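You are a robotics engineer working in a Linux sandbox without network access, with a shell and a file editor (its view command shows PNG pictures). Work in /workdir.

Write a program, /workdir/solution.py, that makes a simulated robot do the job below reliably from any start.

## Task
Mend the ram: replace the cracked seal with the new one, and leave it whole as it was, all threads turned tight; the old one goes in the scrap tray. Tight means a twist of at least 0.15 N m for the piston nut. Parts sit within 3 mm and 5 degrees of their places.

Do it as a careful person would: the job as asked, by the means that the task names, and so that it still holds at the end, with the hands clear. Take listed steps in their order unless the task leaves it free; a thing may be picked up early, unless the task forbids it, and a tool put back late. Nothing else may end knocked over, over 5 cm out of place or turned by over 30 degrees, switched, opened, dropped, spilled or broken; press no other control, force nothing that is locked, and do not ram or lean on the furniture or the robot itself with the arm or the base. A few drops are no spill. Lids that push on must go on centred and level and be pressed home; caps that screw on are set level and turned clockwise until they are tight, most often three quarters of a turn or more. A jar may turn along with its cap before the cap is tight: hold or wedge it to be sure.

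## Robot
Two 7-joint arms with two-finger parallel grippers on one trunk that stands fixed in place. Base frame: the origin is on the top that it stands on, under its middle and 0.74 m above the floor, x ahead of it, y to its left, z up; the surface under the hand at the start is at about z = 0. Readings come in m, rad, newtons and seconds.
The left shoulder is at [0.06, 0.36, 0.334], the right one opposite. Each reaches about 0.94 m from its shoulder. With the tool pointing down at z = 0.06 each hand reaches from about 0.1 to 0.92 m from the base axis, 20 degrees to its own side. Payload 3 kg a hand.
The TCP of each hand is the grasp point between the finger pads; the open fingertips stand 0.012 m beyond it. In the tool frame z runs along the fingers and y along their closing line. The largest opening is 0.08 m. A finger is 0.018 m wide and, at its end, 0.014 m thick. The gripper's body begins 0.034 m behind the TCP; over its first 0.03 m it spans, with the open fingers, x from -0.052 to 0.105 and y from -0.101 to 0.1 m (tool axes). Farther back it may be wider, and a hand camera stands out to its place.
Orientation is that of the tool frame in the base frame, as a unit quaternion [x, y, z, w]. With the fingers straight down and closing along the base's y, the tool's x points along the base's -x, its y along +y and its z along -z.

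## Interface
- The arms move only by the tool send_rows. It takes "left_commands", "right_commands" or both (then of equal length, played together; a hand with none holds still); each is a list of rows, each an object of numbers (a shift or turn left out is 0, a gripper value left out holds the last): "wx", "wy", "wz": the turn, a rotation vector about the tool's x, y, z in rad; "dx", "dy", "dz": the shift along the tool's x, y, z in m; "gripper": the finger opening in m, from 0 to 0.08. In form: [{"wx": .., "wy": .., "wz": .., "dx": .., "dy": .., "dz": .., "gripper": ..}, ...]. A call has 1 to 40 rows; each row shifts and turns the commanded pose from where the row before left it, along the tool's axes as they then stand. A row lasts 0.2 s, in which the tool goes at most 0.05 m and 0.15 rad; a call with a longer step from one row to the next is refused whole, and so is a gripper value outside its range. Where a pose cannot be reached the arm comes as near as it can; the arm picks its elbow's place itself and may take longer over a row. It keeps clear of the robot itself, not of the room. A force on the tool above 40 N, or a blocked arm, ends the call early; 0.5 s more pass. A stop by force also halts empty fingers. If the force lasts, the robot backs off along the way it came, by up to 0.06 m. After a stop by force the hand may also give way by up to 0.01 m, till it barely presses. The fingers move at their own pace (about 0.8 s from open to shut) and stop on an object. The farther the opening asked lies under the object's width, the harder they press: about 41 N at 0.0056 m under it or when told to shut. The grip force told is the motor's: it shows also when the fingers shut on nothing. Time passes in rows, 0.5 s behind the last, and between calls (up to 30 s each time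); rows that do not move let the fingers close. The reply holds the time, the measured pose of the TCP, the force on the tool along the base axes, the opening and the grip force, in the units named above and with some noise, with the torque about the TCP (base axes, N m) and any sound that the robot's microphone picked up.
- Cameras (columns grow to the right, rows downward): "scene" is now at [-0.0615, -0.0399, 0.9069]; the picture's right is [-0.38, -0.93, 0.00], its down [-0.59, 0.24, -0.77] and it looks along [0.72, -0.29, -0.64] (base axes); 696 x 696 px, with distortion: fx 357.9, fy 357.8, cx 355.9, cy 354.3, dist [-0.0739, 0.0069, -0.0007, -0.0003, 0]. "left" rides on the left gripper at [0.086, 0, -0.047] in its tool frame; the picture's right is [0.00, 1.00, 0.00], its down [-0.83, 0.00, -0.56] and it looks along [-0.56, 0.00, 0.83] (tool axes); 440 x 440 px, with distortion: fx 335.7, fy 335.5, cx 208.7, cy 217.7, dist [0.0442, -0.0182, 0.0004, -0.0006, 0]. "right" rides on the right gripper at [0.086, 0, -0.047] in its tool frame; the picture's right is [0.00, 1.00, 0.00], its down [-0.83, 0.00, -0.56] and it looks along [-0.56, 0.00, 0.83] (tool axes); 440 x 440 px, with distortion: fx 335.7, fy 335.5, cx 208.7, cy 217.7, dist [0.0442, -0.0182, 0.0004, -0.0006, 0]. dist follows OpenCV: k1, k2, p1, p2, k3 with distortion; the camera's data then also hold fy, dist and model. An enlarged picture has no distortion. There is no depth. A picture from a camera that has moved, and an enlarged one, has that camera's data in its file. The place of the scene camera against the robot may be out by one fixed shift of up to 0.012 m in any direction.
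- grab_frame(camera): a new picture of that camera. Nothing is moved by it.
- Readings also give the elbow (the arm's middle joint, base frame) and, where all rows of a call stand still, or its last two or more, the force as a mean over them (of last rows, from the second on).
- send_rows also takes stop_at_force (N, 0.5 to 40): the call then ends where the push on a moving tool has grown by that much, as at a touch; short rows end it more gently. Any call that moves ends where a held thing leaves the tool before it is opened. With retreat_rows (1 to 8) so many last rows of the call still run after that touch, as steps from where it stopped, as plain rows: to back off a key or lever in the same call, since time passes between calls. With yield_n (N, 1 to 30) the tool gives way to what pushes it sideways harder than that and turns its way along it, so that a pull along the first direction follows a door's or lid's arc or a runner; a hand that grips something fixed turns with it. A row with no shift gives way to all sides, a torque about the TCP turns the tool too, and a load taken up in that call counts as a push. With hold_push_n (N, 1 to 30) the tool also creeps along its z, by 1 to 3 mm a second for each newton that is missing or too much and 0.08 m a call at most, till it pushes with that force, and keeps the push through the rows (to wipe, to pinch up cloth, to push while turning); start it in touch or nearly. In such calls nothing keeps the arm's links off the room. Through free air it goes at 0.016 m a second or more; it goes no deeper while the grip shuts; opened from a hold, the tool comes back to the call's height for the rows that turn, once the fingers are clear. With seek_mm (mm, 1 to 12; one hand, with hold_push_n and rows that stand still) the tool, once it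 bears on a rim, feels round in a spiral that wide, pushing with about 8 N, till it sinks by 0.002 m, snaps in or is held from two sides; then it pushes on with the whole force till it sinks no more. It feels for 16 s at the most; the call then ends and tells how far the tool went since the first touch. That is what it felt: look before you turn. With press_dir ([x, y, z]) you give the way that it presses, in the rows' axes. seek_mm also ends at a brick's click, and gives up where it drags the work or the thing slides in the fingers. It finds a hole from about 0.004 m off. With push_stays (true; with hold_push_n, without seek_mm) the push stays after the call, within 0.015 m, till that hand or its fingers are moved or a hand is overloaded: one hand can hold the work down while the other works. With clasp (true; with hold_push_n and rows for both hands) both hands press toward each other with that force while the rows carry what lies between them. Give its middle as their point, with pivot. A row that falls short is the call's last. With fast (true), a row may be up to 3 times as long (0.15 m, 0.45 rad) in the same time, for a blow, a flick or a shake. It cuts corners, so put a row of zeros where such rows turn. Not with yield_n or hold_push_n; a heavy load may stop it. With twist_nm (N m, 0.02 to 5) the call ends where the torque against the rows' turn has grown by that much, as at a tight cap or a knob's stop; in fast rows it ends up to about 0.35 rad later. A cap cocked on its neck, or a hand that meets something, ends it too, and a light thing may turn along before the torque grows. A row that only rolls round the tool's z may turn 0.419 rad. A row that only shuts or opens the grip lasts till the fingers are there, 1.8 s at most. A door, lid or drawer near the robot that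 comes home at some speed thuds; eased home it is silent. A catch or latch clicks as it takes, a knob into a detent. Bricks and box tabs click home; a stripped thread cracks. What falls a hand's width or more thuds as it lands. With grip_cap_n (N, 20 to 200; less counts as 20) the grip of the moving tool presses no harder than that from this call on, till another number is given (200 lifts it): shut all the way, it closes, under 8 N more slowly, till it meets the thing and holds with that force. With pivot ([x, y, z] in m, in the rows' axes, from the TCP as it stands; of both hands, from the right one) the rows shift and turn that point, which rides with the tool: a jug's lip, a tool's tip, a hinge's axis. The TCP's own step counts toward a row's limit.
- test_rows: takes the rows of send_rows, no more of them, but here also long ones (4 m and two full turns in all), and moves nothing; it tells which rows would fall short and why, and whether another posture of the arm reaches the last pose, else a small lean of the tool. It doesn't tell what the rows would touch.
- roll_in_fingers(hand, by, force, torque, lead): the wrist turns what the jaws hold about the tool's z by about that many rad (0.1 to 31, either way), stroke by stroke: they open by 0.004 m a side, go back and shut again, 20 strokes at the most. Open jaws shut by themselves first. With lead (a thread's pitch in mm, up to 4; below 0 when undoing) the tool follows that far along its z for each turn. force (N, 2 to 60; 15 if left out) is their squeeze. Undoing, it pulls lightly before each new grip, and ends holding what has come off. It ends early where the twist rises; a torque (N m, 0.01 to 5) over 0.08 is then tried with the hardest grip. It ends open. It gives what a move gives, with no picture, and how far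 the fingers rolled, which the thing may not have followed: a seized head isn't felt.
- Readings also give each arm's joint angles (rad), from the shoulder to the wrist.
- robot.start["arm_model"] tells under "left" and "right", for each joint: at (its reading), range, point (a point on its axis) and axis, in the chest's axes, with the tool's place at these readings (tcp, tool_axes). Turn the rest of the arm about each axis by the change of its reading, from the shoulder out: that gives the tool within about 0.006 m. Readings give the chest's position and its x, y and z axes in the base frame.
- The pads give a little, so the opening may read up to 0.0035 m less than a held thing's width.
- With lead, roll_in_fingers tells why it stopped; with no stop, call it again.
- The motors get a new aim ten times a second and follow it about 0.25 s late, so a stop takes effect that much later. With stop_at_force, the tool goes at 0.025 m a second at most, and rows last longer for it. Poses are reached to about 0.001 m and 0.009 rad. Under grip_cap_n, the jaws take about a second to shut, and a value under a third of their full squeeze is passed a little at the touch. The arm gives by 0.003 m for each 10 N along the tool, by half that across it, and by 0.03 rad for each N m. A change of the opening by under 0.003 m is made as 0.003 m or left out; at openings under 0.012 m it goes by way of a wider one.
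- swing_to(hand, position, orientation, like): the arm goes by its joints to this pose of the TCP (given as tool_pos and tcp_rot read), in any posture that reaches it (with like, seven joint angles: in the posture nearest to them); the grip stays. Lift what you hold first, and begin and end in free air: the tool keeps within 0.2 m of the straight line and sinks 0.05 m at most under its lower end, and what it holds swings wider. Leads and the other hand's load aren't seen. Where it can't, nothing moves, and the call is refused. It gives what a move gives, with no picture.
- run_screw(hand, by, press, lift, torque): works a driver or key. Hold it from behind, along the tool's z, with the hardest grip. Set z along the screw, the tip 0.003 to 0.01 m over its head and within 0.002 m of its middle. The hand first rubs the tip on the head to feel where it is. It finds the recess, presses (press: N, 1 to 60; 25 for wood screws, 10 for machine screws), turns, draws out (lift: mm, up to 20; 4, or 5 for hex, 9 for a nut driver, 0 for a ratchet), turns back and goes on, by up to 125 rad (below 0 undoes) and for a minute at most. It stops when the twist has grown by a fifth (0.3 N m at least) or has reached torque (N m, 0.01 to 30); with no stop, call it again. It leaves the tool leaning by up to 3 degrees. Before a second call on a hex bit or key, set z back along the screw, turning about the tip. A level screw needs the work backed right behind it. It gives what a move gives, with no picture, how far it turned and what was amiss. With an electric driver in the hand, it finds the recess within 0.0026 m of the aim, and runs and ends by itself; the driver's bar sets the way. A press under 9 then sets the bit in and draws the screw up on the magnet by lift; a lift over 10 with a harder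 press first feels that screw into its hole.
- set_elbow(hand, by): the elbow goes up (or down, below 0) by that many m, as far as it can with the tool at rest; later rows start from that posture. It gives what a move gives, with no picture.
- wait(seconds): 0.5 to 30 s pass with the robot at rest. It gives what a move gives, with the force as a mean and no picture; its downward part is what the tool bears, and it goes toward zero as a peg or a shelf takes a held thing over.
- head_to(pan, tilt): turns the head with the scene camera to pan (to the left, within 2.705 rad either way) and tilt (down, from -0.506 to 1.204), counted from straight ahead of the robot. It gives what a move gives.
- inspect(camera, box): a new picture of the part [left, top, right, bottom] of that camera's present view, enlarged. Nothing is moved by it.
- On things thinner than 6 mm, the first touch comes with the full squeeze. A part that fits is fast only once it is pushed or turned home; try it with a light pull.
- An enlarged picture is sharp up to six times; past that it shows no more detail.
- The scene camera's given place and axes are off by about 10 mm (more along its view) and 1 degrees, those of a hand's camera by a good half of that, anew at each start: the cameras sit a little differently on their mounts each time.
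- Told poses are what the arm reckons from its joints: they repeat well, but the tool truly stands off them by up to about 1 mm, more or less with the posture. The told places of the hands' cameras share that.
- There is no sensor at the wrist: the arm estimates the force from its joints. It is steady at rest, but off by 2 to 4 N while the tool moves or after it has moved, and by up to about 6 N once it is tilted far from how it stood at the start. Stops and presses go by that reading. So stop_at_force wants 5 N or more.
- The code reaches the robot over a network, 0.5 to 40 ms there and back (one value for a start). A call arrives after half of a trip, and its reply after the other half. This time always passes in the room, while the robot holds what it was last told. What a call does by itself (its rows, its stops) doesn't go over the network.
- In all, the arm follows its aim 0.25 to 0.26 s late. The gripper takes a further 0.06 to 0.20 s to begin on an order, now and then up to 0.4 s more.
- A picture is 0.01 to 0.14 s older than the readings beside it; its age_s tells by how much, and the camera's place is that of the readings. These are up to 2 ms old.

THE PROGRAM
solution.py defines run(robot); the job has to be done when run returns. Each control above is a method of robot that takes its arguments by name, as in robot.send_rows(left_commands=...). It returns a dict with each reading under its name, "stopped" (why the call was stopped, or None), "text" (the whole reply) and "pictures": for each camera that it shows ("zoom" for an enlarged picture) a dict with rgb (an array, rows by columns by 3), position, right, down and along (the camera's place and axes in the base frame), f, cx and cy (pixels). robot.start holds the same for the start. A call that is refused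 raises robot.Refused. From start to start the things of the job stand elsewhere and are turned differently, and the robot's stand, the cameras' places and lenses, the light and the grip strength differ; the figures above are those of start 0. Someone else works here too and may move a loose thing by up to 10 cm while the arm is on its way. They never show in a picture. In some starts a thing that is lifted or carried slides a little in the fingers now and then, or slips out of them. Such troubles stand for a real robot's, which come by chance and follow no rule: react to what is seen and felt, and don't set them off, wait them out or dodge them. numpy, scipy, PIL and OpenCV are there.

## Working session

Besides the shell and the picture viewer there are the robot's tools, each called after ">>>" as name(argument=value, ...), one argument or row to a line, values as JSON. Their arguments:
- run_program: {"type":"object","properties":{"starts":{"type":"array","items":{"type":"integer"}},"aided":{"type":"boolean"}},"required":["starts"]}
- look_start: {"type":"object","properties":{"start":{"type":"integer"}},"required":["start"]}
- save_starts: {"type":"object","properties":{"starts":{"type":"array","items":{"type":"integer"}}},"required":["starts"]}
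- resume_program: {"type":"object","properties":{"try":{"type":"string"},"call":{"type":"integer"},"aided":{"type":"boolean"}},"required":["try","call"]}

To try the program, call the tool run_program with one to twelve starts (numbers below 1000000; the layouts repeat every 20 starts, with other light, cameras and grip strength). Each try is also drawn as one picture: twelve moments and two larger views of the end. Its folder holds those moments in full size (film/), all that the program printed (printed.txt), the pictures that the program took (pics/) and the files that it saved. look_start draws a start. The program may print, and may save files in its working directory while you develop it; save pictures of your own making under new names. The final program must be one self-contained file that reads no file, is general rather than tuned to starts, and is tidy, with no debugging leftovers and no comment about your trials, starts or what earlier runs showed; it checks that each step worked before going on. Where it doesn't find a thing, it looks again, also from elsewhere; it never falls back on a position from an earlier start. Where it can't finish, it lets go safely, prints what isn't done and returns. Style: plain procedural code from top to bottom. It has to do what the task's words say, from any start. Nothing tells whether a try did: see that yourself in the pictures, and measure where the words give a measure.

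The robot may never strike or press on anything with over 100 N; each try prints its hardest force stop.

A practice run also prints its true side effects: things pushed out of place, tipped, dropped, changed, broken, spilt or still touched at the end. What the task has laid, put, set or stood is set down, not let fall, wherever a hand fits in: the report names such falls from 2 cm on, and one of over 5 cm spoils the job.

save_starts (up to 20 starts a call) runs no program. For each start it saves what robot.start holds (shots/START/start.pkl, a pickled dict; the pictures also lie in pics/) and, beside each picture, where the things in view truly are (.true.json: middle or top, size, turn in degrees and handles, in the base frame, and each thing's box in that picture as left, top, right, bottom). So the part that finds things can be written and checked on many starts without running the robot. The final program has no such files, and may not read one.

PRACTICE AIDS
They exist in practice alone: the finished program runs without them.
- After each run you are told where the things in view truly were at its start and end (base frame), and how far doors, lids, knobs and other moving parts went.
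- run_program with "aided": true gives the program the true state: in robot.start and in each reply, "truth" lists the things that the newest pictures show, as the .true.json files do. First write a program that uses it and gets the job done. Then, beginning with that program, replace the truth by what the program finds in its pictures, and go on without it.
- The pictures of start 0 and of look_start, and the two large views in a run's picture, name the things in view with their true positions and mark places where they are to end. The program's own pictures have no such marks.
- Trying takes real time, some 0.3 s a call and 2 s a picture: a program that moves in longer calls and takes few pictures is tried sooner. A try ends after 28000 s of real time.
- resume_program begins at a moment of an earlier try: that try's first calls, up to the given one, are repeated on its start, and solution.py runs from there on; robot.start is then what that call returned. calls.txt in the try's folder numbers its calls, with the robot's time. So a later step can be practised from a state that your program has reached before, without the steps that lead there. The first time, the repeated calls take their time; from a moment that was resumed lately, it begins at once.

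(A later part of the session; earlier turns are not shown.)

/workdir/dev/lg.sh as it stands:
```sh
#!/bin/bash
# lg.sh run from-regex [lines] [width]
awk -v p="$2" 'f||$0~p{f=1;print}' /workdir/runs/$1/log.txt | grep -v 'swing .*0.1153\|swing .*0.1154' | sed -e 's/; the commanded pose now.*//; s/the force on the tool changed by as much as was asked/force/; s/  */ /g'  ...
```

```bash
cd /workdir && dev/lg.sh 019_start2 'scrap_old_seal @' 170 170
```

```text
[ 585.6] scrap_old_seal @257
[ 585.6] tray_grip -> (left 0.0000) 
[ 585.6] pick cracked seal (<left c0.4 az150 l0 [ 0.5103 -0.2698 0.0145]> <left c0.4 az165 l0 [ 0.5103 -0.2698 0.0145]> ..22) @257
[ 599.8] swing left ([ 0.5103 -0.2698 0.35 ] tilt0) -> True p[ 0.5093 -0.268 0.3493] op0.0648 F[0.3, 0.5, 0.1] 4s
[ 603.1] first_reached (<left c0.4 az150 l0 [ 0.5103 -0.2698 0.0145]> <left c0.4 az165 l0 [ 0.5103 -0.2698 0.0145]> ..22) 0.0650 -> <left c0.4 az150 l0 [ 0.5103 -0.2698 0
[ 603.1] find_flat (#43) cracked seal [ 0.5103 -0.2698 0.005 ] -> (0.8435 ([ 0.5111 -0.2704 0.005 ] tilt0)) TRUE [0.511, -0.27, 0.005] y-120.0 t0 
[ 611.2] close_on left cracked seal ([ 0.5111 -0.2704 0.005 ] tilt0) -> True TRUE [0.51, -0.271, 0.005] y-120.0 t0 p[ 0.5112 -0.2711 0.0152] op0.0502 F[-0.5, -0.4, 0.2] 4
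[ 612.7] pick -> left TRUE [0.51, -0.27, 0.054] y-120.0 t0 20s
[ 612.7] over_tray left @274
[ 615.7] first_reached (<left c0.9 az162 l0 [ 0.2828 -0.2466 0.0192]> <left c1.0 az42 l0 [ 0.2821 -0.2467 0.0192]> ..122) -> <left c0.9 az162 l0 [ 0.2828 -0.2466 0.0192]>
[ 615.7] over_tray -> <left c0.9 az162 l0 [ 0.2828 -0.2466 0.0192]> TRUE [0.282, -0.247, 0.099] y-108.0 t0 p[ 0.2831 -0.2468 0.1095] op0.0502 F[0.9, 0.3, -0.1] 4s
[ 622.0] lower left 0.0090 6 -> -0.0001 TRUE [0.282, -0.246, 0.009] y-108.0 t0 p[ 0.2827 -0.2464 0.0191] op0.0502 F[-0.1, 0.3, 3.5] 
[ 624.7] find_flat (#45) cracked seal [ 0.2823 -0.2463 0.009 ] -> (0.8256 ([ 0.2816 -0.2465 0.009 ] tilt0)) TRUE [0.282, -0.246, 0.009] y-108.0 t0 
[ 624.7] set_down <left c0.9 az162 l0 [ 0.2828 -0.2466 0.0192]> 0.0040 -> True 8s
[ 624.7] scrap_old_seal -> None 34s
[ 624.7] mount new seal @283
[ 624.7] pick new seal (<left c1.5 az-135 l48 [0.2957 0.1278 0.0168]> <left c1.8 az-150 l48 [0.2962 0.1272 0.0168]> ..10) @283
[ 631.1] first_reached (<left c1.5 az-135 l48 [0.2957 0.1278 0.0168]> <left c1.8 az-150 l48 [0.2962 0.1272 0.0168]> ..10) 0.0654 -> <left c1.5 az-135 l48 [0.2957 0.1278 0
[ 631.1] find_flat (#46) new seal [0.2937 0.1258 0.005 ] -> (0.8895 ([0.2939 0.1265 0.0051] tilt0)) TRUE [0.294, 0.126, 0.005] y64.0 t0 
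[ 635.7] close_on left new seal ([0.2939 0.1265 0.0051] tilt0) -> True TRUE [0.294, 0.126, 0.005] y63.0 t0 p[0.2958 0.1285 0.0166] op0.05 F[-0.6, 0.4, 1.4] 
[ 637.2] pick -> left TRUE [0.294, 0.127, 0.056] y63.0 t1 10s
[ 637.2] put_on new seal @292
[ 640.3] first_reached (<left c0.1 az-165 l48 [0.2921 0.0001 0.0985]> <left c0.1 az-180 l48 [ 0.2922 -0.0006 0.0985]> ..24) -> <left c0.1 az-165 l48 [0.2921 0.0001 0.0985
[ 640.3] find_held #47 new seal ([ 0.2895 -0.0012 0.1859] tilt0) -> (0.6838 ([ 0.2891 -0.0009 0.1854] tilt0)) TRUE [0.289, -0.001, 0.186] y33.0 t0 
[ 640.3] find_rod #47 () -> ([ 0.2894 -0.0001 0. ] tilt0) 
[ 644.3] line_up left new seal [ 0.2895 -0.0006 0.087 ] -> True TRUE [0.29, -0.001, 0.182] y33.0 t0 p[0.2924 0.0001 0.1939] op0.05 F[-0.2, -0.1, -1.6] 5s
[ 656.0] lower left 0.0870 30 -> -0.0004 TRUE [0.291, -0.001, 0.087] y33.0 t0 p[ 0.2933 -0.0003 0.0987] op0.05 F[-5.3, 5.7, 24.5] 12s
[ 656.0] thread_on left new seal 0.0870 -> True TRUE [0.291, -0.001, 0.087] y33.0 t0 p[ 0.2933 -0.0003 0.0987] op0.05 F[-5.3, 5.7, 24.5] 18s
[ 659.9] put_on -> True TRUE [0.291, -0.001, 0.087] y33.0 t0 31s
[ 659.9] find_on_rod #48 new seal ([ 0.2895 -0.0006 0. ] tilt0) -> (0.8625 ([ 0.2894 -0.0009 0.0902] tilt0)) TRUE [0.291, -0.001, 0.087] y33.0 t0 
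[ 659.9] is_seated new seal #48 -> True TRUE [0.291, -0.001, 0.087] y33.0 t0 
[ 659.9] mount -> None TRUE [0.291, -0.001, 0.087] y33.0 t0 42s
[ 659.9] mount backing ring @309
[ 659.9] pick backing ring (<left c0.2 az-135 l48 [ 0.4229 -0.2981 0.0164]> <left c0.4 az-150 l48 [ 0.4234 -0.2987 0.0164]> ..4) @309
[ 664.2] first_reached (<left c0.2 az-135 l48 [ 0.4229 -0.2981 0.0164]> <left c0.4 az-150 l48 [ 0.4234 -0.2987 0.0164]> ..4) 0.0650 -> <left c0.2 az-135 l48 [ 0.4229 -0.2
[ 664.2] find_flat (#49) backing ring [ 0.4209 -0.3001 0.003 ] -> (0.9272 ([ 0.4212 -0.3002 0.003 ] tilt0)) TRUE [0.421, -0.3, 0.003] y-59.0 t0 
[ 672.5] close_on left backing ring ([ 0.4212 -0.3002 0.003 ] tilt0) -> True TRUE [0.421, -0.301, 0.003] y-57.0 t0 p[ 0.4234 -0.2987 0.0164] op0.0485 F[-0.3, 0.4, -0.6] 5
[ 674.0] pick -> left TRUE [0.42, -0.3, 0.053] y-57.0 t1 11s
[ 674.0] put_on backing ring @321
[ 676.6] #323 send_rows: heard: thud | stopped in row 10 (left hand): the held thing left the tool; the commanded pose is now the measured one
[ 676.6] TRAVEL FAILED left [ 0.2919 -0.0013 0.1974] [ 0.8261 0.2694 -0.0112 2.1063 0.4016 1.5264 0.3777] at [ 0.3737 -0.1871 0.2109] [ 0.939 0.553 -0.122 1.672 0.862 1.3
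[ 676.6] first_reached (<left c0.1 az166 l48 [ 0.2919 -0.0013 0.1084]> <left c0.1 az151 l48 [ 0.2917 -0.0019 0.1084]> ..24) -> None 
[ 676.6] put_on -> False TRUE [0.378, -0.277, 0.011] y-72.0 t16 
[ 676.6] recover backing ring [ 0.3737 -0.1871 0.2109] @323
[ 679.2] search backing ring [ 0.3737 -0.1871 0.2109] @325
[ 684.0] swing left ([0.1152 0.8478 0.4066] tilt6) -> True p[0.1156 0.8481 0.4064] op0.0801 F[1.2, 0.1, -0.9] 
[ 685.0] find_lying (#51) backing ring [ 0.3737 -0.1871 0. ] -> (0.8199 ([ 0.376 -0.2871 0.0072] tilt1)) TRUE [0.378, -0.287, 0.003] y-73.0 t0 
[ 685.0] find_lying (#52) backing ring [ 0.6337 -0.1871 0. ] -> (0.7535 ([ 0.5116 -0.0288 0.0242] tilt60)) TRUE [0.378, -0.287, 0.003] y-73.0 t0 7s
[ 685.0] find_lying (#53) backing ring [ 0.1137 -0.1871 0. ] -> (0.6429 ([ 0.0826 -0.2881 0.0257] tilt89)) TRUE [0.378, -0.287, 0.003] y-73.0 t0 3s
[ 685.0] find_lying (#54) backing ring [0.3737 0.0729 0. ] -> (0.7339 ([0.5063 0.1142 0.024 ] tilt60)) TRUE [0.378, -0.287, 0.003] y-73.0 t0 
[ 685.0] find_lying (#55) backing ring [ 0.3737 -0.4471 0. ] -> (0.8366 ([ 0.376 -0.2871 0.0072] tilt1)) TRUE [0.378, -0.287, 0.003] y-73.0 t0 
[ 685.0] find_lying (#56) backing ring [ 0.6337 -0.4471 0. ] -> (0.8056 ([ 0.6974 -0.6361 0.0243] tilt54)) TRUE [0.378, -0.287, 0.003] y-73.0 t0 
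[ 685.0] find_flat (#57) backing ring [0.1194 0.1495 0.003 ] -> (0.7500 ([0.1181 0.151 0.003 ] tilt0)) TRUE [0.378, -0.287, 0.003] y-73.0 t0 
[ 685.0] find_lying (#57) backing ring [0.1137 0.0729 0. ] -> (0.7500 ([0.1181 0.151 0.003 ] tilt0)) TRUE [0.378, -0.287, 0.003] y-73.0 t0 
[ 685.0] find_lying (#58) backing ring [0.3737 0.3329 0. ] -> (0.7733 ([0.502 0.2077 0.0242] tilt60)) TRUE [0.378, -0.287, 0.003] y-73.0 t0 
[ 685.0] find_lying (#59) backing ring [ 0.3737 -0.7071 0. ] -> (0.7830 ([ 0.488 -0.6362 0.0238] tilt54)) TRUE [0.378, -0.287, 0.003] y-73.0 t0 4s
[ 685.0] find_lying (#60) backing ring [ 0.8937 -0.1871 0. ] -> (0.0000 None) TRUE [0.378, -0.287, 0.003] y-73.0 t0 19s
[ 685.0] find_lying (#61) backing ring [-0.1463 -0.1871 0. ] -> (0.7386 ([-0.0944 -0.3586 0.0255] tilt90)) TRUE [0.378, -0.287, 0.003] y-73.0 t0 
[ 685.0] find_lying (#62) backing ring [-0.1463 -0.4471 0. ] -> (0.7812 ([-0.0945 -0.3504 0.0256] tilt90)) TRUE [0.378, -0.287, 0.003] y-73.0 t0 5s
[ 685.0] find_lying (#63) backing ring [0.1137 0.3329 0. ] -> (0.7241 ([-0.0746 0.3522 0.0253] tilt89)) TRUE [0.378, -0.287, 0.003] y-73.0 t0 11s
[ 685.0] find_lying (#64) backing ring [-0.1463 0.0729 0. ] -> (0.1024 ([-0.0055 0.0422 0.0254] tilt87)) TRUE [0.378, -0.287, 0.003] y-73.0 t0 
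[ 685.0] find_lying (#65) backing ring [0.6337 0.3329 0. ] -> (0.7393 ([0.5025 0.2018 0.0239] tilt60)) TRUE [0.378, -0.287, 0.003] y-73.0 t0 12s
[ 685.0] find_lying (#66) backing ring [ 0.6337 -0.7071 0. ] -> (0.7647 ([ 0.4678 -0.6363 0.0238] tilt54)) TRUE [0.378, -0.287, 0.003] y-73.0 t0 4s
[ 685.0] find_lying (#67) backing ring [ 0.8937 -0.7071 0. ] -> (0.7478 ([ 0.7821 -0.7842 0.0151] tilt44)) TRUE [0.378, -0.287, 0.003] y-73.0 t0 18s
[ 685.0] find_lying (#68) backing ring [ 0.3737 -0.9671 0. ] -> (0.5483 ([ 0.3708 -1.1067 0.0168] tilt35)) TRUE [0.378, -0.287, 0.003] y-73.0 t0 
[ 685.0] find_lying (#69) backing ring [0.3737 0.5929 0. ] -> (0.7981 ([0.2379 0.6585 0.0232] tilt69)) TRUE [0.378, -0.287, 0.003] y-73.0 t0 9s
[ 806.8] find_flat (#70 #71) backing ring [ 0.377 -0.2872 0.003 ] -> (0.9209 ([ 0.3771 -0.2874 0.003 ] tilt0)) TRUE [0.378, -0.287, 0.003] y-73.0 t0 
[ 806.8] find_lying (#70 #71) backing ring [ 0.376 -0.2871 0.0072] -> (0.9209 ([ 0.3771 -0.2874 0.003 ] tilt0)) TRUE [0.378, -0.287, 0.003] y-73.0 t0 
[ 806.8] look_closely backing ring [ 0.376 -0.2871 0.0072] -> True TRUE [0.378, -0.287, 0.003] y-73.0 t0 17s
[ 806.8] search -> None TRUE [0.378, -0.287, 0.003] y-73.0 t0 197s
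[ 806.8] recover -> None TRUE [0.378, -0.287, 0.003] y-73.0 t0 199s
[ 806.8] pick backing ring (<left c1.3 az-165 l48 [ 0.3799 -0.2866 0.0165]> <left c2.4 az-150 l48 [ 0.3796 -0.2859 0.0165]>) @358
[ 816.0] swing left ([ 0.3799 -0.2866 0.35 ] tilt48) -> True p[ 0.3803 -0.2867 0.3496] op0.0649 F[0.2, -0.1, -0.9] 
[ 819.2] first_reached (<left c1.3 az-165 l48 [ 0.3799 -0.2866 0.0165]> <left c2.4 az-150 l48 [ 0.3796 -0.2859 0.0165]>) 0.0650 -> <left c1.3 az-165 l48 [ 0.3799 -0.2866 
[ 819.2] find_flat (#72) backing ring [ 0.3771 -0.2874 0.003 ] -> (0.9126 ([ 0.3775 -0.2868 0.0031] tilt0)) TRUE [0.378, -0.287, 0.003] y-73.0 t0 
[ 827.3] close_on left backing ring ([ 0.3775 -0.2868 0.0031] tilt0) -> True TRUE [0.378, -0.287, 0.003] y-73.0 t0 p[ 0.3804 -0.2861 0.016 ] op0.0491 F[-0.3, 0.0, -0.7] 5
[ 828.8] pick -> left TRUE [0.377, -0.287, 0.053] y-73.0 t1 15s
[ 828.8] put_on backing ring @374
[ 833.1] first_reached (<left c0.1 az120 l48 [ 0.2909 -0.0032 0.1079]> <left c0.2 az135 l48 [ 0.2915 -0.0027 0.1079]> ..24) -> <left c0.1 az120 l48 [ 0.2909 -0.0032 0.107
[ 833.1] find_held #73 backing ring ([ 0.2894 -0.0012 0.1853] tilt0) -> (0.7829 ([ 0.2889 -0.0018 0.1851] tilt0)) TRUE [0.289, -0.002, 0.185] y-147.0 t0 
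[ 833.1] find_rod #73 () -> ([ 0.2895 -0.0004 0. ] tilt0) 
[ 837.0] find_held #74 backing ring ([ 0.2898 -0.0001 0.1799] tilt0) -> (0.7895 ([ 0.2899 -0.0005 0.1806] tilt0)) TRUE [0.29, 0.0, 0.18] y-148.0 t0 
[ 837.0] find_rod #74 () -> ([ 0.2895 -0.0004 0. ] tilt0) 
[ 841.0] line_up left backing ring [ 0.2895 -0.0006 0.095 ] -> True TRUE [0.29, -0.001, 0.18] y-148.0 t0 p[ 0.2917 -0.0031 0.1931] op0.0491 F[-2.1, -0.5, -2.0] 8s
[ 847.4] #390 send_rows: stopped in row 8 (left hand): force
[ 848.5] #391 send_rows: stopped in row 3 (left hand): force
[ 848.5] lower left 0.0950 8 -> 0.0086 TRUE [0.29, -0.001, 0.103] y-147.0 t13 p[ 0.2918 -0.003 0.116 ] op0.0491 F[-1.9, 0.4, -0.8] 5s
[ 855.1] #392 send_rows: stopped in row 3 (left hand): it sank and bears again, or is held from two sides; the commanded pose is now the measured one
[ 856.2] #393 send_rows: stopped in row 3 (left hand): force
[ 856.2] lower left 0.0950 8 -> 0.0008 TRUE [0.289, 0.0, 0.095] y-147.0 t0 p[ 0.2902 -0.0022 0.1082] op0.0491 F[-1.2, -0.3, -0.6] 4s
[ 856.2] thread_on left backing ring 0.0950 -> True TRUE [0.289, 0.0, 0.095] y-147.0 t0 p[ 0.2902 -0.0022 0.1082] op0.0491 F[-1.2, -0.3, -0.6] 29s
[ 859.3] put_on -> True TRUE [0.289, 0.0, 0.095] y-147.0 t0 44s
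[ 859.3] find_on_rod #75 backing ring ([ 0.2895 -0.0006 0. ] tilt0) -> (0.8515 ([ 0.2888 -0.0003 0.1043] tilt0)) TRUE [0.289, 0.0, 0.095] y-147.0 t0 
[ 859.3] is_seated backing ring #75 -> False TRUE [0.289, 0.0, 0.095] y-147.0 t0 
[ 859.3] recover backing ring [ 0.2902 -0.0019 0.2028] @396
[ 864.4] find_on_rod #76 backing ring ([ 0.2895 -0.0006 0. ] tilt0) -> (0.8027 ([ 0.2883 -0.0002 0.0968] tilt0)) TRUE [0.289, 0.0, 0.095] y-147.0 t0 
[ 864.4] recover -> None TRUE [0.289, 0.0, 0.095] y-147.0 t0 4s
[ 864.4] strip backing ring @402
[ 868.1] first_reached (<left c0.0 az90 l48 [ 0.2895 -0.0035 0.1084]> <left c0.0 az150 l48 [ 0.292 -0.002 0.1084]> ..24) 0.0650 -> <left c0.0 az90 l48 [ 0.2895 -0.0035 0.
[ 868.1] find_rod #77 -> ([ 0.2896 -0.0005 0. ] tilt0) 
[ 878.6] close_on left backing ring ([ 0.2896 -0.0005 0.095 ] tilt0) -> True TRUE [0.29, 0.0, 0.095] y-147.0 t0 p[ 0.2897 -0.0038 0.1085] op0.0485 F[-0.7, -1.2, -1.8] 9s
[ 883.8] park left None @416
[ 887.5] #418 send_rows: heard: thud | stopped in row 14 (left hand): the held thing left the tool; the commanded pose is now the measured one
[ 887.5] TRAVEL FAILED left [0.3616 0.1529 0.0665] [ 0.3492 0.2737 -0.0321 2.6061 1.1683 0.9321 0.3125] at [0.3342 0.0931 0.2094] [ 0.717 0.115 -0.169 2.293 0.452 1.491 0
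[ 887.5] first_reached (<left c2.5 az-120 l48 [0.3616 0.1529 0.0165]> <left c2.8 az60 l48 [0.2384 0.1771 0.0165]> ..86) -> None 3s
[ 887.5] park -> False p[0.3342 0.0931 0.2094] op0.016 F[-1.0, -1.6, -0.1] 4s
[ 887.5] recover backing ring [0.3342 0.0931 0.2094] @418
[ 889.5] search backing ring [0.3342 0.0931 0.2094] @420
[ 894.5] swing left ([0.1152 0.8478 0.4066] tilt6) -> True p[0.1158 0.8474 0.4069] op0.0801 F[0.9, -1.3, -0.5] 
[ 895.5] find_flat (#79) backing ring [0.3205 0.1049 0.003 ] -> (0.9040 ([0.3204 0.1049 0.003 ] tilt0)) TRUE [0.321, 0.105, 0.003] y80.0 t180 
[ 895.5] find_lying (#79) backing ring [0.3342 0.0931 0. ] -> (0.9040 ([0.3204 0.1049 0.003 ] tilt0)) TRUE [0.321, 0.105, 0.003] y80.0 t180 
[ 913.4] find_flat (#80 #81) backing ring [0.3204 0.1046 0.003 ] -> (0.9393 ([0.3206 0.1045 0.003 ] tilt0)) TRUE [0.321, 0.105, 0.003] y80.0 t180 
[ 913.4] find_lying (#80 #81) backing ring [0.3204 0.1049 0.003 ] -> (0.9393 ([0.3206 0.1045 0.003 ] tilt0)) TRUE [0.321, 0.105, 0.003] y80.0 t180 
[ 913.4] look_closely backing ring [0.3204 0.1049 0.003 ] -> True TRUE [0.321, 0.105, 0.003] y80.0 t180 13s
[ 913.4] search -> None TRUE [0.321, 0.105, 0.003] y80.0 t180 20s
[ 913.4] recover -> None TRUE [0.321, 0.105, 0.003] y80.0 t180 21s
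[ 913.4] shift backing ring @434
[ 913.4] pick backing ring (<right c0.8 az-90 l36 [0.3206 0.106 0.0177]> <right c0.8 az-90 l48 [0.3206 0.1074 0.0175]> ..113) @434
[ 922.1] first_reached (<right c0.8 az-90 l36 [0.3206 0.106 0.0177]> <right c0.8 az-90 l48 [0.3206 0.1074 0.0175]> ..113) 0.0650 -> <right c0.8 az-90 l36 [0.3206 0.106 0.
[ 922.1] find_flat (#82) backing ring [0.3206 0.1045 0.003 ] -> (0.9059 ([0.3205 0.1054 0.003 ] tilt0)) TRUE [0.321, 0.105, 0.003] y80.0 t180 
[ 930.4] close_on right backing ring ([0.3205 0.1054 0.003 ] tilt0) -> True TRUE [0.321, 0.106, 0.003] y80.0 t180 p[0.3204 0.1068 0.0174] op0.0483 F[-0.8, 1.9, 0.0] 5s
[ 931.9] pick -> right TRUE [0.32, 0.106, 0.053] y80.0 t179 14s
[ 931.9] park right None @447
[ 935.4] first_reached (<right c1.7 az-150 l36 [0.2112 0.1507 0.0174]> <right c1.8 az-120 l36 [0.3607 0.1512 0.0174]> ..132) -> <right c1.7 az-150 l36 [0.2112 0.1507 0.01
[ 939.9] lower right 0.0030 6 -> 0.0000 TRUE [0.21, 0.151, 0.003] y19.0 t180 p[0.2114 0.1509 0.0174] op0.0483 F[-2.2, 1.5, 4.2] 
[ 942.1] find_flat (#83) backing ring [0.2102 0.1503 0.003 ] -> (0.9192 ([0.2101 0.1505 0.003 ] tilt0)) TRUE [0.21, 0.151, 0.003] y19.0 t180 
[ 942.1] set_down <right c1.7 az-150 l36 [0.2112 0.1507 0.0174]> -> True 6s
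[ 942.1] park -> True p[0.211 0.1498 0.0669] op0.0592 F[-2.2, 1.1, -0.1] 10s
[ 942.1] shift -> None TRUE [0.21, 0.151, 0.003] y19.0 t180 25s
[ 942.1] strip -> None TRUE [0.21, 0.151, 0.003] y19.0 t180 69s
[ 942.1] pick backing ring (<left c1.6 az-165 l48 [0.2129 0.1513 0.0164]> <left c1.7 az-150 l48 [0.2126 0.152 0.0164]> ..7) @455
[ 958.1] first_reached (<left c1.6 az-165 l48 [0.2129 0.1513 0.0164]> <left c1.7 az-150 l48 [0.2126 0.152 0.0164]> ..7) 0.0650 -> <left c1.6 az-165 l48 [0.2129 0.1513 0.0
[ 958.1] find_flat (#84) backing ring [0.2101 0.1505 0.003 ] -> (0.9109 ([0.21 0.1507 0.003 ] tilt0)) TRUE [0.21, 0.151, 0.003] y19.0 t180 
[ 966.2] close_on left backing ring ([0.21 0.1507 0.003 ] tilt0) -> True TRUE [0.21, 0.151, 0.003] y19.0 t180 p[0.2127 0.1514 0.0164] op0.0491 F[-1.2, -0.5, -1.0] 5s
[ 967.7] pick -> left TRUE [0.211, 0.15, 0.053] y20.0 t180 18s
[ 967.7] put_on backing ring @471
[ 971.0] first_reached (<left c0.1 az-179 l48 [ 0.2922 -0.0006 0.1084]> <left c0.1 az166 l48 [ 0.2921 -0.0014 0.1084]> ..24) -> <left c0.1 az-179 l48 [ 0.2922 -0.0006 0.1
[ 971.0] find_held #85 backing ring ([ 0.289 -0.0004 0.1842] tilt0) -> (0.6580 ([ 0.2895 -0.0005 0.1837] tilt0)) TRUE [0.29, -0.001, 0.184] y8.0 t179 
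[ 971.0] find_rod #85 () -> ([ 0.2897 -0.0001 0. ] tilt0) 
[ 974.0] line_up left backing ring [ 0.2895 -0.0006 0.095 ] -> True TRUE [0.29, 0.0, 0.18] y8.0 t179 p[ 0.2921 -0.0001 0.1938] op0.0486 F[-0.8, 0.3, -1.4] 4s
[ 984.1] #484 send_rows: stopped in row 12 (left hand): force
[ 984.1] lower left 0.0950 8 -> -0.0001 TRUE [0.291, 0.0, 0.095] y8.0 t180 p[ 0.293 -0. 0.1088] op0.0486 F[-1.6, -0.5, -0.4] 7s
[ 984.1] thread_on left backing ring 0.0950 -> True TRUE [0.291, 0.0, 0.095] y8.0 t180 p[ 0.293 -0. 0.1088] op0.0486 F[-1.6, -0.5, -0.4] 13s
[ 987.1] put_on -> True TRUE [0.29, 0.0, 0.095] y9.0 t180 23s
[ 987.1] find_on_rod #86 backing ring ([ 0.2895 -0.0006 0. ] tilt0) -> (0.8301 ([ 0.2899 -0.0006 0.0972] tilt0)) TRUE [0.29, 0.0, 0.095] y9.0 t180 
[ 987.1] is_seated backing ring #86 -> True TRUE [0.29, 0.0, 0.095] y9.0 t180 
[ 987.1] mount -> None TRUE [0.29, 0.0, 0.095] y9.0 t180 388s
[ 987.1] mount guide ring @487
[ 987.1] pick guide ring (<left c0.7 az-150 l48 [ 0.0932 -0.1783 0.0168]> <left c0.9 az-165 l48 [ 0.0935 -0.179 0.0168]> ..3) @487
[ 990.9] first_reached (<left c0.7 az-150 l48 [ 0.0932 -0.1783 0.0168]> <left c0.9 az-165 l48 [ 0.0935 -0.179 0.0168]> ..3) 0.0640 -> <left c0.7 az-150 l48 [ 0.0932 -0.17
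[ 990.9] find_flat (#87) guide ring [ 0.0907 -0.1798 0.0041] -> (0.9192 ([ 0.0909 -0.1796 0.0041] tilt0)) TRUE [0.091, -0.18, 0.004] y-60.0 t0 
[ 999.0] close_on left guide ring ([ 0.0909 -0.1796 0.0041] tilt0) -> True TRUE [0.091, -0.179, 0.004] y-60.0 t0 p[ 0.0933 -0.1776 0.0173] op0.0486 F[0.0, -1.0, -0.9] 5s
[1000.5] pick -> left TRUE [0.09, -0.18, 0.054] y-60.0 t0 10s
[1000.5] put_on guide ring @499
[1004.3] first_reached (<left c0.2 az180 l48 [ 0.2925 -0.0005 0.1152]> <left c0.2 az-165 l48 [0.2924 0.0003 0.1152]> ..24) -> <left c0.2 az180 l48 [ 0.2925 -0.0005 0.1152
[1004.3] find_held #88 guide ring ([ 0.2892 -0.0009 0.1852] tilt0) -> (0.7669 ([ 0.2888 -0.0008 0.1859] tilt0)) TRUE [0.289, -0.001, 0.185] y-90.0 t0 
[1004.3] find_rod #88 () -> ([ 0.2894 -0. 0. ] tilt0) 
[1007.4] line_up left guide ring [ 0.2895 -0.0006 0.102 ] -> True TRUE [0.29, 0.0, 0.18] y-90.0 t1 p[0.293 0. 0.1934] op0.0486 F[-1.4, -0.2, -0.7] 3s
[1016.8] #512 send_rows: stopped in row 9 (left hand): force
[1016.8] lower left 0.1020 8 -> 0.0009 TRUE [0.29, -0.001, 0.102] y-90.0 t0 p[ 0.2934 -0.0006 0.1154] op0.0486 F[-0.5, -0.1, -0.1] 4s
[1016.8] thread_on left guide ring 0.1020 -> True TRUE [0.29, -0.001, 0.102] y-90.0 t0 p[ 0.2934 -0.0006 0.1154] op0.0486 F[-0.5, -0.1, -0.1] 10s
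[1019.9] put_on -> True TRUE [0.29, -0.001, 0.102] y-90.0 t0 20s
[1019.9] find_on_rod #89 guide ring ([ 0.2895 -0.0006 0. ] tilt0) -> (0.8861 ([ 0.2901 -0.0006 0.1014] tilt0)) TRUE [0.29, -0.001, 0.102] y-90.0 t0 
[1019.9] is_seated guide ring #89 -> True TRUE [0.29, -0.001, 0.102] y-90.0 t0 
[1019.9] mount -> None TRUE [0.29, -0.001, 0.102] y-90.0 t0 31s
[1019.9] mount piston plate @515
[1019.9] pick piston plate (<left c0.9 az165 l48 [0.1221 0.1488 0.0167]> <left c1.3 az180 l48 [0.1222 0.1495 0.0167]> ..3) @515
[1023.4] first_reached (<left c0.9 az165 l48 [0.1221 0.1488 0.0167]> <left c1.3 az180 l48 [0.1222 0.1495 0.0167]> ..3) 0.0630 -> <left c0.9 az165 l48 [0.1221 0.1488 0.016
[1023.4] find_flat (#90) piston plate [0.1193 0.1495 0.005 ] -> (0.9728 ([0.1195 0.1496 0.005 ] tilt0)) TRUE [0.12, 0.15, 0.005] y0.0 t0 
[1031.6] close_on left piston plate ([0.1195 0.1496 0.005 ] tilt0) -> True TRUE [0.12, 0.151, 0.005] y0.0 t0 p[0.122 0.1501 0.0165] op0.0469 F[-0.8, 0.1, -2.2] 5s
```

```bash
cd /workdir && dev/lg.sh 019_start1 'mount piston nut' 62 190
```

```text
[1070.0] mount piston nut @680
[1070.0] pick piston nut (<left c0.3 az150 l0 [ 0.3913 -0.3301 0.015 ]> <left c0.3 az90 l0 [ 0.3913 -0.3301 0.015 ]> ..6) @680
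[1076.1] first_reached (<left c0.3 az150 l0 [ 0.3913 -0.3301 0.015 ]> <left c0.3 az90 l0 [ 0.3913 -0.3301 0.015 ]> ..6) 0.0330 -> <left c0.3 az150 l0 [ 0.3913 -0.3301 0.015 ]> 4s
[1076.1] find_flat (#98) piston nut [ 0.3913 -0.3301 0.007 ] -> (0.8968 ([ 0.3908 -0.33 0.007 ] tilt0)) TRUE [0.391, -0.331, 0.007] y-60.0 t0 
[1083.5] close_on left piston nut ([ 0.3908 -0.33 0.007 ] tilt0) -> True TRUE [0.391, -0.33, 0.007] y-60.0 t0 p[ 0.3906 -0.33 0.0157] op0.0182 F[0.5, 2.3, -2.0] 4s
[1085.0] pick -> left TRUE [0.39, -0.33, 0.057] y-60.0 t1 11s
[1085.0] put_on piston nut @693
[1088.0] first_reached (<left c0.1 az138 l0 [ 0.2898 -0.1988 0.1768]> <left c0.2 az78 l0 [ 0.2899 -0.1987 0.1768]> ..6) -> <left c0.1 az138 l0 [ 0.2898 -0.1988 0.1768]> 4s
[1088.0] find_held #99 piston nut ([ 0.2895 -0.1979 0.187 ] tilt0) -> (0.9634 ([ 0.2903 -0.1978 0.1875] tilt0)) TRUE [0.289, -0.198, 0.187] y-72.0 t0 
[1088.0] find_rod #99 ( ) -> ([ 0.29 -0.199 0. ] tilt0) 
[1091.8] line_up left piston nut [ 0.2899 -0.1988 0.1681] -> True TRUE [0.289, -0.199, 0.183] y-72.0 t0 p[ 0.2887 -0.1987 0.192 ] op0.0182 F[-0.3, 1.6, -0.7] 5s
[1094.4] #702 send_rows: stopped in row 10 (left hand): force
[1094.4] lower left 0.1681 8 -> 0.0004 TRUE [0.29, -0.2, 0.168] y-72.0 t0 p[ 0.2897 -0.2 0.1767] op0.0182 F[-0.5, 1.2, 0.4] 
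[1094.4] thread_on left piston nut 0.1681 -> True TRUE [0.29, -0.2, 0.168] y-72.0 t0 p[ 0.2897 -0.2 0.1767] op0.0182 F[-0.5, 1.2, 0.4] 
[1157.0] #703 roll_in_fingers: fingers rolled: 20.001 | strokes: 7
[1241.6] #704 roll_in_fingers: fingers rolled: 17.994 | strokes: 9 | stopped: the twist at the wrist rose to the torque asked for
[1315.4] #705 roll_in_fingers: fingers rolled: 10.175 | strokes: 9 | stopped: the twist at the wrist rose to the torque asked for
[1345.3] #706 roll_in_fingers: fingers rolled: 1.047 | strokes: 5 | stopped: the twist at the wrist rose to the torque asked for
[1389.2] #707 roll_in_fingers: fingers rolled: 8.255 | strokes: 5 | stopped: the twist at the wrist rose to the torque asked for
[1423.6] #708 roll_in_fingers: fingers rolled: 3.159 | strokes: 5 | stopped: the twist at the wrist rose to the torque asked for
[1483.2] #709 roll_in_fingers: fingers rolled: 8.046 | strokes: 8 | stopped: the twist at the wrist rose to the torque asked for
[1498.3] #710 roll_in_fingers: fingers rolled: 0.733 | strokes: 2 | stopped: the twist at the wrist rose to the torque asked for
[1498.3] screw_tight left -> False p[ 0.2873 -0.2034 0.1734] op0.03 F[-0.8, 0.8, -1.1] 1089s
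[1501.0] put_on -> False TRUE [0.29, -0.2, 0.157] y-97.0 t0 1104s
[1501.0] recover piston nut [ 0.2873 -0.203 0.2022] @712
[1506.2] find_on_rod #100 piston nut ([ 0.2899 -0.1988 0. ] tilt0) -> (0.9426 ([ 0.2898 -0.1986 0.1595] tilt0)) TRUE [0.29, -0.2, 0.157] y-97.0 t0 
[1506.2] recover -> None TRUE [0.29, -0.2, 0.157] y-97.0 t0 5s
[1506.2] strip piston nut @718
[1509.6] first_reached (<left c0.1 az120 l0 [ 0.2899 -0.1988 0.1655]> <left c0.1 az180 l0 [ 0.2899 -0.1988 0.1655]> ..6) 0.0330 -> <left c0.1 az120 l0 [ 0.2899 -0.1988 0.1655]> 
[1509.6] find_rod #101 -> ([ 0.2898 -0.1989 0. ] tilt0) 
[1509.6] find_on_rod #101 piston nut ([ 0.2898 -0.1989 0. ] tilt0) -> (0.9211 ([ 0.2896 -0.1981 0.1594] tilt0)) TRUE [0.29, -0.2, 0.157] y-97.0 t0 
[1513.7] close_on left piston nut ([ 0.2898 -0.1989 0.1575] tilt0) -> True TRUE [0.29, -0.2, 0.157] y-97.0 t0 p[ 0.2897 -0.1991 0.1655] op0.0182 F[-1.0, 2.2, 1.2] 5s
[1577.3] #727 roll_in_fingers: fingers rolled: -14.312 | strokes: 6
[1640.1] #728 roll_in_fingers: fingers rolled: -12.566 | strokes: 5
[1715.9] #729 roll_in_fingers: fingers rolled: -11.345 | strokes: 6
[1779.5] #730 roll_in_fingers: fingers rolled: -14.661 | strokes: 6
[1851.6] #731 roll_in_fingers: fingers rolled: -15.708 | strokes: 6
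[1894.6] #732 roll_in_fingers: fingers rolled: -9.425 | strokes: 4 | stopped: it has come off its thread and is still held
[1898.6] park left None @735
[1902.5] first_reached (<left c1.3 az173 l0 [ 0.4201 -0.12 0.015 ]> <left c1.5 az173 l0 [ 0.4201 -0.09 0.015 ]> ..218) -> <left c1.3 az173 l0 [ 0.4201 -0.12 0.015 ]> 5s
[1906.3] #740 send_rows: stopped in row 6 (left hand): force
[1907.5] #741 send_rows: stopped in row 3 (left hand): force
[1907.5] lower left 0.0070 6 -> 0.0095 TRUE [0.42, -0.121, 0.007] y22.0 t1 p[ 0.4204 -0.1206 0.0245] op0.0179 F[-0.1, 0.6, -1.3] 3s
[1909.7] find_flat (#102) piston nut [ 0.4203 -0.1205 0.007 ] -> (0.9603 ([ 0.4205 -0.1196 0.007 ] tilt0)) TRUE [0.42, -0.121, 0.007] y22.0 t0 
[1909.7] set_down <left c1.3 az173 l0 [ 0.4201 -0.12 0.015 ]> -> True 8s
[1909.7] park -> True p[ 0.4196 -0.1192 0.0653] op0.0269 F[-0.5, 2.3, -0.1] 13s
[1909.7] strip -> None TRUE [0.42, -0.121, 0.007] y22.0 t0 902s
[1909.7] pick piston nut (<left c0.1 az171 l0 [ 0.4205 -0.1196 0.015 ]> <left c0.7 az51 l0 [ 0.4205 -0.1196 0.015 ]> ..4) @744
[1912.0] first_reached (<left c0.1 az171 l0 [ 0.4205 -0.1196 0.015 ]> <left c0.7 az51 l0 [ 0.4205 -0.1196 0.015 ]> ..4) 0.0330 -> <left c0.1 az171 l0 [ 0.4205 -0.1196 0.015 ]> 
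[1912.0] find_flat (#103) piston nut [ 0.4205 -0.1196 0.007 ] -> (0.9603 ([ 0.4206 -0.1195 0.007 ] tilt0)) TRUE [0.42, -0.121, 0.007] y22.0 t0 
[1919.4] close_on left piston nut ([ 0.4206 -0.1195 0.007 ] tilt0) -> True TRUE [0.42, -0.119, 0.007] y20.0 t0 p[ 0.4214 -0.1193 0.0156] op0.0182 F[0.6, 1.7, -1.5] 5s
[1920.9] pick -> left TRUE [0.419, -0.12, 0.057] y20.0 t1 10s
[1920.9] put_on piston nut @757
[1923.8] first_reached (<left c0.1 az138 l0 [ 0.2905 -0.1993 0.1767]> <left c0.2 az-162 l0 [ 0.2906 -0.1986 0.1767]> ..6) -> <left c0.1 az138 l0 [ 0.2905 -0.1993 0.1767]> 4s
[1923.8] find_held #104 piston nut ([ 0.2893 -0.1989 0.1874] tilt0) -> (0.9767 ([ 0.2897 -0.1986 0.188 ] tilt0)) TRUE [0.289, -0.199, 0.188] y-13.0 t0 
[1923.8] find_rod #104 ( ) -> ([ 0.2896 -0.1988 0. ] tilt0) 
[1926.8] line_up left piston nut [ 0.2899 -0.1988 0.1681] -> True TRUE [0.289, -0.199, 0.184] y-13.0 t0 p[ 0.29 -0.1996 0.192 ] op0.0182 F[0.1, 0.9, 0.1] 4s
[1929.5] lower left 0.1681 8 -> 0.0001 TRUE [0.29, -0.2, 0.168] y-13.0 t0 p[ 0.2908 -0.2006 0.1762] op0.0182 F[1.1, 1.1, 2.5] 3s
[1929.5] thread_on left piston nut 0.1681 -> True TRUE [0.29, -0.2, 0.168] y-13.0 t0 p[ 0.2908 -0.2006 0.1762] op0.0182 F[1.1, 1.1, 2.5] 3s
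[1990.5] #766 roll_in_fingers: fingers rolled: 20.001 | strokes: 7
[2075.6] #767 roll_in_fingers: fingers rolled: 18.012 | strokes: 9 | stopped: the twist at the wrist rose to the torque asked for
[2157.6] #768 roll_in_fingers: fingers rolled: 12.147 | strokes: 10 | stopped: the twist at the wrist rose to the torque asked for
```

```bash
cd /workdir && dev/lg.sh 019_start2 'mount piston nut' 30 190; echo; dev/lg.sh 019_start4 'mount new seal' 14 190; echo; dev/lg.sh 019_start7 'mount new seal' 45 170 | grep -v find_lying
```

```text
[1166.3] mount piston nut @624
[1166.3] pick piston nut (<left c0.2 az-180 l0 [ 0.4211 -0.1206 0.015 ]> <left c0.3 az60 l0 [ 0.4211 -0.1206 0.015 ]> ..6) @624
[1171.3] first_reached (<left c0.2 az-180 l0 [ 0.4211 -0.1206 0.015 ]> <left c0.3 az60 l0 [ 0.4211 -0.1206 0.015 ]> ..6) 0.0330 -> <left c0.2 az-180 l0 [ 0.4211 -0.1206 0.015 ]> 4s
[1171.3] find_flat (#103) piston nut [ 0.4211 -0.1206 0.007 ] -> (0.9841 ([ 0.421 -0.1206 0.007 ] tilt0)) TRUE [0.421, -0.121, 0.007] y-29.0 t0 
[1179.0] close_on left piston nut ([ 0.421 -0.1206 0.007 ] tilt0) -> True TRUE [0.421, -0.121, 0.007] y-29.0 t0 p[ 0.4218 -0.1206 0.0153] op0.0184 F[-0.1, -0.6, -0.6] 6s
[1180.6] pick -> left TRUE [0.419, -0.121, 0.056] y-30.0 t0 13s
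[1180.6] put_on piston nut @637
[1183.8] first_reached (<left c0.4 az138 l0 [ 0.29 -0.0011 0.1764]> <left c0.4 az-162 l0 [ 0.2902 -0.0003 0.1764]> ..6) -> <left c0.4 az138 l0 [ 0.29 -0.0011 0.1764]> 4s
[1183.8] find_held #104 piston nut ([0.2891 0.001 0.1873] tilt0) -> (1.0000 ([0.2883 0.0012 0.1883] tilt0)) TRUE [0.289, 0.001, 0.187] y-72.0 t0 
[1183.8] find_rod #104 ( ) -> ([ 0.2894 -0.0005 0. ] tilt0) 
[1187.8] find_held #105 piston nut ([ 0.2898 -0.0005 0.1836] tilt0) -> (0.9884 ([ 0.2899 -0.0002 0.1838] tilt0)) TRUE [0.29, -0.001, 0.183] y-72.0 t0 
[1187.8] find_rod #105 ( ) -> ([ 0.2896 -0.0004 0. ] tilt0) 
[1191.7] line_up left piston nut [ 0.2895 -0.0006 0.1681] -> True TRUE [0.29, -0.001, 0.183] y-72.0 t0 p[ 0.2903 -0.0017 0.1918] op0.0184 F[0.6, -0.5, -1.2] 12s
[1193.8] #651 send_rows: stopped in row 8 (left hand): force
[1195.3] #652 send_rows: stopped in row 5 (left hand): force
[1196.4] #653 send_rows: stopped in row 3 (left hand): force
[1196.4] lower left 0.1681 8 -> 0.0014 TRUE [0.29, 0.0, 0.168] y-72.0 t0 p[ 0.2905 -0.0006 0.1766] op0.0184 F[0.5, -1.1, 0.7] 7s
[1201.0] #654 send_rows: stopped in row 3 (left hand): it sank and bears again, or is held from two sides; the commanded pose is now the measured one
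[1202.2] #655 send_rows: stopped in row 3 (left hand): force
[1202.2] lower left 0.1681 8 -> 0.0013 TRUE [0.29, 0.0, 0.168] y-72.0 t0 p[ 0.2905 -0.0005 0.1765] op0.0184 F[0.4, -1.0, 0.6] 
[1206.4] #656 send_rows: stopped in row 3 (left hand): it sank and bears again, or is held from two sides; the commanded pose is now the measured one
[1207.5] #657 send_rows: stopped in row 3 (left hand): force
[1207.5] lower left 0.1681 8 -> 0.0013 TRUE [0.29, 0.0, 0.168] y-73.0 t0 p[ 0.2904 -0.0005 0.1765] op0.0184 F[0.5, -1.6, 1.1] 
[1212.9] #658 send_rows: stopped in row 3 (left hand): it sank and bears again, or is held from two sides; the commanded pose is now the measured one
[1212.9] thread_on left piston nut 0.1681 -> True TRUE [0.29, 0.0, 0.168] y-73.0 t0 p[ 0.2903 -0.0004 0.1765] op0.0184 F[1.1, -1.2, 0.8] 29s
[1275.1] #659 roll_in_fingers: fingers rolled: 19.199 | strokes: 7
[1334.1] #660 roll_in_fingers: fingers rolled: 15.708 | strokes: 6
[1377.3] #661 roll_in_fingers: fingers rolled: 3.386 | strokes: 6 | stopped: the twist at the wrist rose to the torque asked for
[1448.8] #662 roll_in_fingers: fingers rolled: 11.397 | strokes: 8 | stopped: the twist at the wrist rose to the torque asked for
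[1460.0] #663 roll_in_fingers: fingers rolled: 0.017 | strokes: 2 | stopped: the twist at the wrist rose to the torque asked for

[ 617.3] mount new seal @289
[ 617.3] shift new seal (left 0.8378) @289
[ 617.3] pick new seal (<right c6.2 az126 l21 [ 0.0501 -0.1368 0.0296]> <right c7.3 az132 l17 [ 0.0502 -0.1367 0.0297]> ..5) @289
[ 621.6] TRAVEL FAILED right [ 0.0287 -0.1274 0.0738] [ 1.5662 -0.0581 0.003 2.9877 -2.4666 0.173 -1.2912] at [ 0.3917 -0.5352 0.3494] [ 0.429 -0.548 -0.723 2.388 -0.464 1.48 -0.258]
[ 621.6] TRAVEL FAILED right [ 0.0288 -0.1273 0.0739] [ 1.3475 -0.0175 0.2122 2.9318 -2.6227 0.0839 -1.2511] at [ 0.3917 -0.5352 0.3494] [ 0.429 -0.548 -0.723 2.388 -0.464 1.48 -0.258]
[ 621.6] TRAVEL FAILED right [ 0.0292 -0.1268 0.074 ] [ 0.7608 0.0998 0.5008 2.9102 -2.1885 -0.1008 -2.3142] at [ 0.3917 -0.5352 0.3494] [ 0.429 -0.548 -0.723 2.388 -0.464 1.48 -0.258]
[ 621.6] TRAVEL FAILED right [ 0.0291 -0.127 0.0739] [ 0.3798 0.1002 0.9705 2.9006 -2.4325 -0.0206 -1.8796] at [ 0.3917 -0.5352 0.3494] [ 0.429 -0.548 -0.723 2.388 -0.464 1.48 -0.258]
[ 621.6] TRAVEL FAILED right [ 0.029 -0.1271 0.0739] [ 0.8526 0.0317 0.6836 2.8824 -2.7324 0.0113 -1.2768] at [ 0.3917 -0.5352 0.3494] [ 0.429 -0.548 -0.723 2.388 -0.464 1.48 -0.258]
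[ 621.6] first_reached (<right c6.2 az126 l21 [ 0.0501 -0.1368 0.0296]> <right c7.3 az132 l17 [ 0.0502 -0.1367 0.0297]> ..5) 0.0654 -> None 4s
[ 621.6] pick -> None TRUE [0.054, -0.139, 0.016] y-122.0 t27 4s
[ 621.6] shift -> None TRUE [0.054, -0.139, 0.016] y-122.0 t27 5s
[ 621.6] shift new seal (left 0.8378) @292
[ 621.6] pick new seal (<right c6.1 az126 l21 [ 0.0501 -0.1368 0.0296]> <right c7.2 az132 l17 [ 0.0502 -0.1367 0.0297]> ..5) @292
[ 621.6] TRAVEL FAILED right [ 0.0287 -0.1274 0.0738] [ 1.5662 -0.0581 0.003 2.9877 -2.4666 0.173 -1.2912] at [ 0.3917 -0.5352 0.3494] [ 0.429 -0.548 -0.723 2.388 -0.464 1.48 -0.258]

[ 602.5] mount new seal @295
[ 602.5] shift new seal (left 0.8378) @295
[ 602.5] pick new seal (<right c0.9 az-129 l40 [ 0.1733 -0.0145 0.0284]> <left c1.0 az-129 l40 [ 0.1733 -0.0145 0.0284]> ..30) @295
[ 619.0] first_reached (<right c0.9 az-129 l40 [ 0.1733 -0.0145 0.0284]> <left c1.0 az-129 l40 [ 0.1733 -0.0145 0.0284]> ..30) 0.0654 -> <right c0.9 az-129 l40 [ 0.1733 -
[ 627.4] close_on right new seal ([ 0.1705 -0.0119 0.0159] tilt28) -> True TRUE [0.171, -0.011, 0.016] y-97.0 t28 p[ 0.1732 -0.0136 0.028 ] op0.0499 F[-2.0, 0.7, -0.1] 5s
[ 628.9] pick -> right TRUE [0.164, -0.034, 0.061] y-97.0 t28 20s
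[ 628.9] park right (left 0.8378) @311
[ 632.5] first_reached (<right c3.8 az-173 l50 [0.0937 0.1205 0.0212]> <right c4.7 az-173 l50 [0.0937 0.0905 0.0212]> ..72) -> <right c3.8 az-173 l50 [0.0937 0.1205 0.021
[ 637.0] #316 send_rows: stopped in row 9 (right hand): force
[ 637.0] lower right 0.0093 6 -> -0.0002 TRUE [0.092, 0.121, 0.009] y-126.0 t10 p[0.0948 0.1213 0.021 ] op0.0499 F[-2.3, 0.8, 0.9] 
[ 639.3] find_flat (#50) new seal [0.0911 0.1208 0.005 ] -> (0.7864 ([0.0918 0.1191 0.005 ] tilt0)) TRUE [0.093, 0.12, 0.005] y-126.0 t0 
[ 639.3] set_down <right c3.8 az-173 l50 [0.0937 0.1205 0.0212]> -> True 6s
[ 639.3] park -> True p[0.0942 0.1201 0.0716] op0.0599 F[-2.0, -0.4, -0.3] 10s
[ 639.3] shift -> None TRUE [0.093, 0.12, 0.005] y-126.0 t0 32s
[ 639.3] pick new seal (<left c1.7 az180 l48 [0.0946 0.1191 0.0168]> <left c2.5 az-165 l48 [0.0945 0.1198 0.0168]> ..3) @319
[ 650.0] swing left ([0.0946 0.1191 0.35 ] tilt48) -> True p[0.0942 0.1196 0.3499] op0.0659 F[0.4, 2.3, -1.3] 
[ 653.2] first_reached (<left c1.7 az180 l48 [0.0946 0.1191 0.0168]> <left c2.5 az-165 l48 [0.0945 0.1198 0.0168]> ..3) 0.0654 -> <left c1.7 az180 l48 [0.0946 0.1191 0.01
[ 653.2] find_flat (#51) new seal [0.0918 0.1191 0.005 ] -> (0.7717 ([0.0927 0.1188 0.0051] tilt0)) TRUE [0.093, 0.12, 0.005] y-126.0 t0 
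[ 659.5] close_on left new seal ([0.0927 0.1188 0.0051] tilt0) -> True TRUE [0.093, 0.119, 0.005] y-126.0 t0 p[0.0958 0.1189 0.0167] op0.0495 F[-0.2, 0.1, -0.7] 3s
[ 661.0] pick -> left TRUE [0.093, 0.119, 0.055] y-127.0 t0 15s
[ 661.0] put_on new seal @334
[ 665.1] first_reached (<left c0.1 az-165 l48 [ 0.192 -0.1499 0.0986]> <left c0.1 az-150 l48 [ 0.1917 -0.1491 0.0986]> ..13) -> <left c0.1 az-165 l48 [ 0.192 -0.1499 0.09
[ 665.1] find_held #52 new seal ([ 0.1892 -0.1504 0.1869] tilt0) -> (0.6707 ([ 0.1882 -0.1511 0.1875] tilt0)) TRUE [0.189, -0.15, 0.187] y-111.0 t0 
[ 665.1] find_rod #52 () -> ([ 0.1889 -0.1507 0. ] tilt0) 
[ 669.2] line_up left new seal [ 0.189 -0.1507 0.087 ] -> True TRUE [0.19, -0.15, 0.182] y-111.0 t1 p[ 0.1929 -0.1493 0.1932] op0.0495 F[-0.6, 2.0, -1.4] 5s
[ 681.0] lower left 0.0870 30 -> -0.0002 TRUE [0.19, -0.151, 0.088] y-110.0 t3 p[ 0.1933 -0.1502 0.0978] op0.0495 F[-4.0, 7.2, 25.3] 12s
[ 681.0] thread_on left new seal 0.0870 -> True TRUE [0.19, -0.151, 0.088] y-110.0 t3 p[ 0.1933 -0.1502 0.0978] op0.0495 F[-4.0, 7.2, 25.3] 19s
[ 685.2] put_on -> True TRUE [0.19, -0.151, 0.088] y-110.0 t2 34s
[ 685.2] find_on_rod #53 new seal ([ 0.189 -0.1507 -0. ] tilt0) -> (0.7849 ([ 0.1891 -0.1508 0.0931] tilt0)) TRUE [0.19, -0.151, 0.088] y-110.0 t2 
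[ 685.2] is_seated new seal #53 -> False TRUE [0.19, -0.151, 0.088] y-110.0 t2 
[ 685.2] recover new seal [ 0.1927 -0.1491 0.1936] @351
[ 690.9] find_on_rod #54 new seal ([ 0.189 -0.1507 -0. ] tilt0) -> (0.6817 ([ 0.1898 -0.1511 0.0988] tilt0)) TRUE [0.19, -0.151, 0.088] y-110.0 t2 
[ 690.9] search new seal [ 0.1927 -0.1491 0.1936] @357
```

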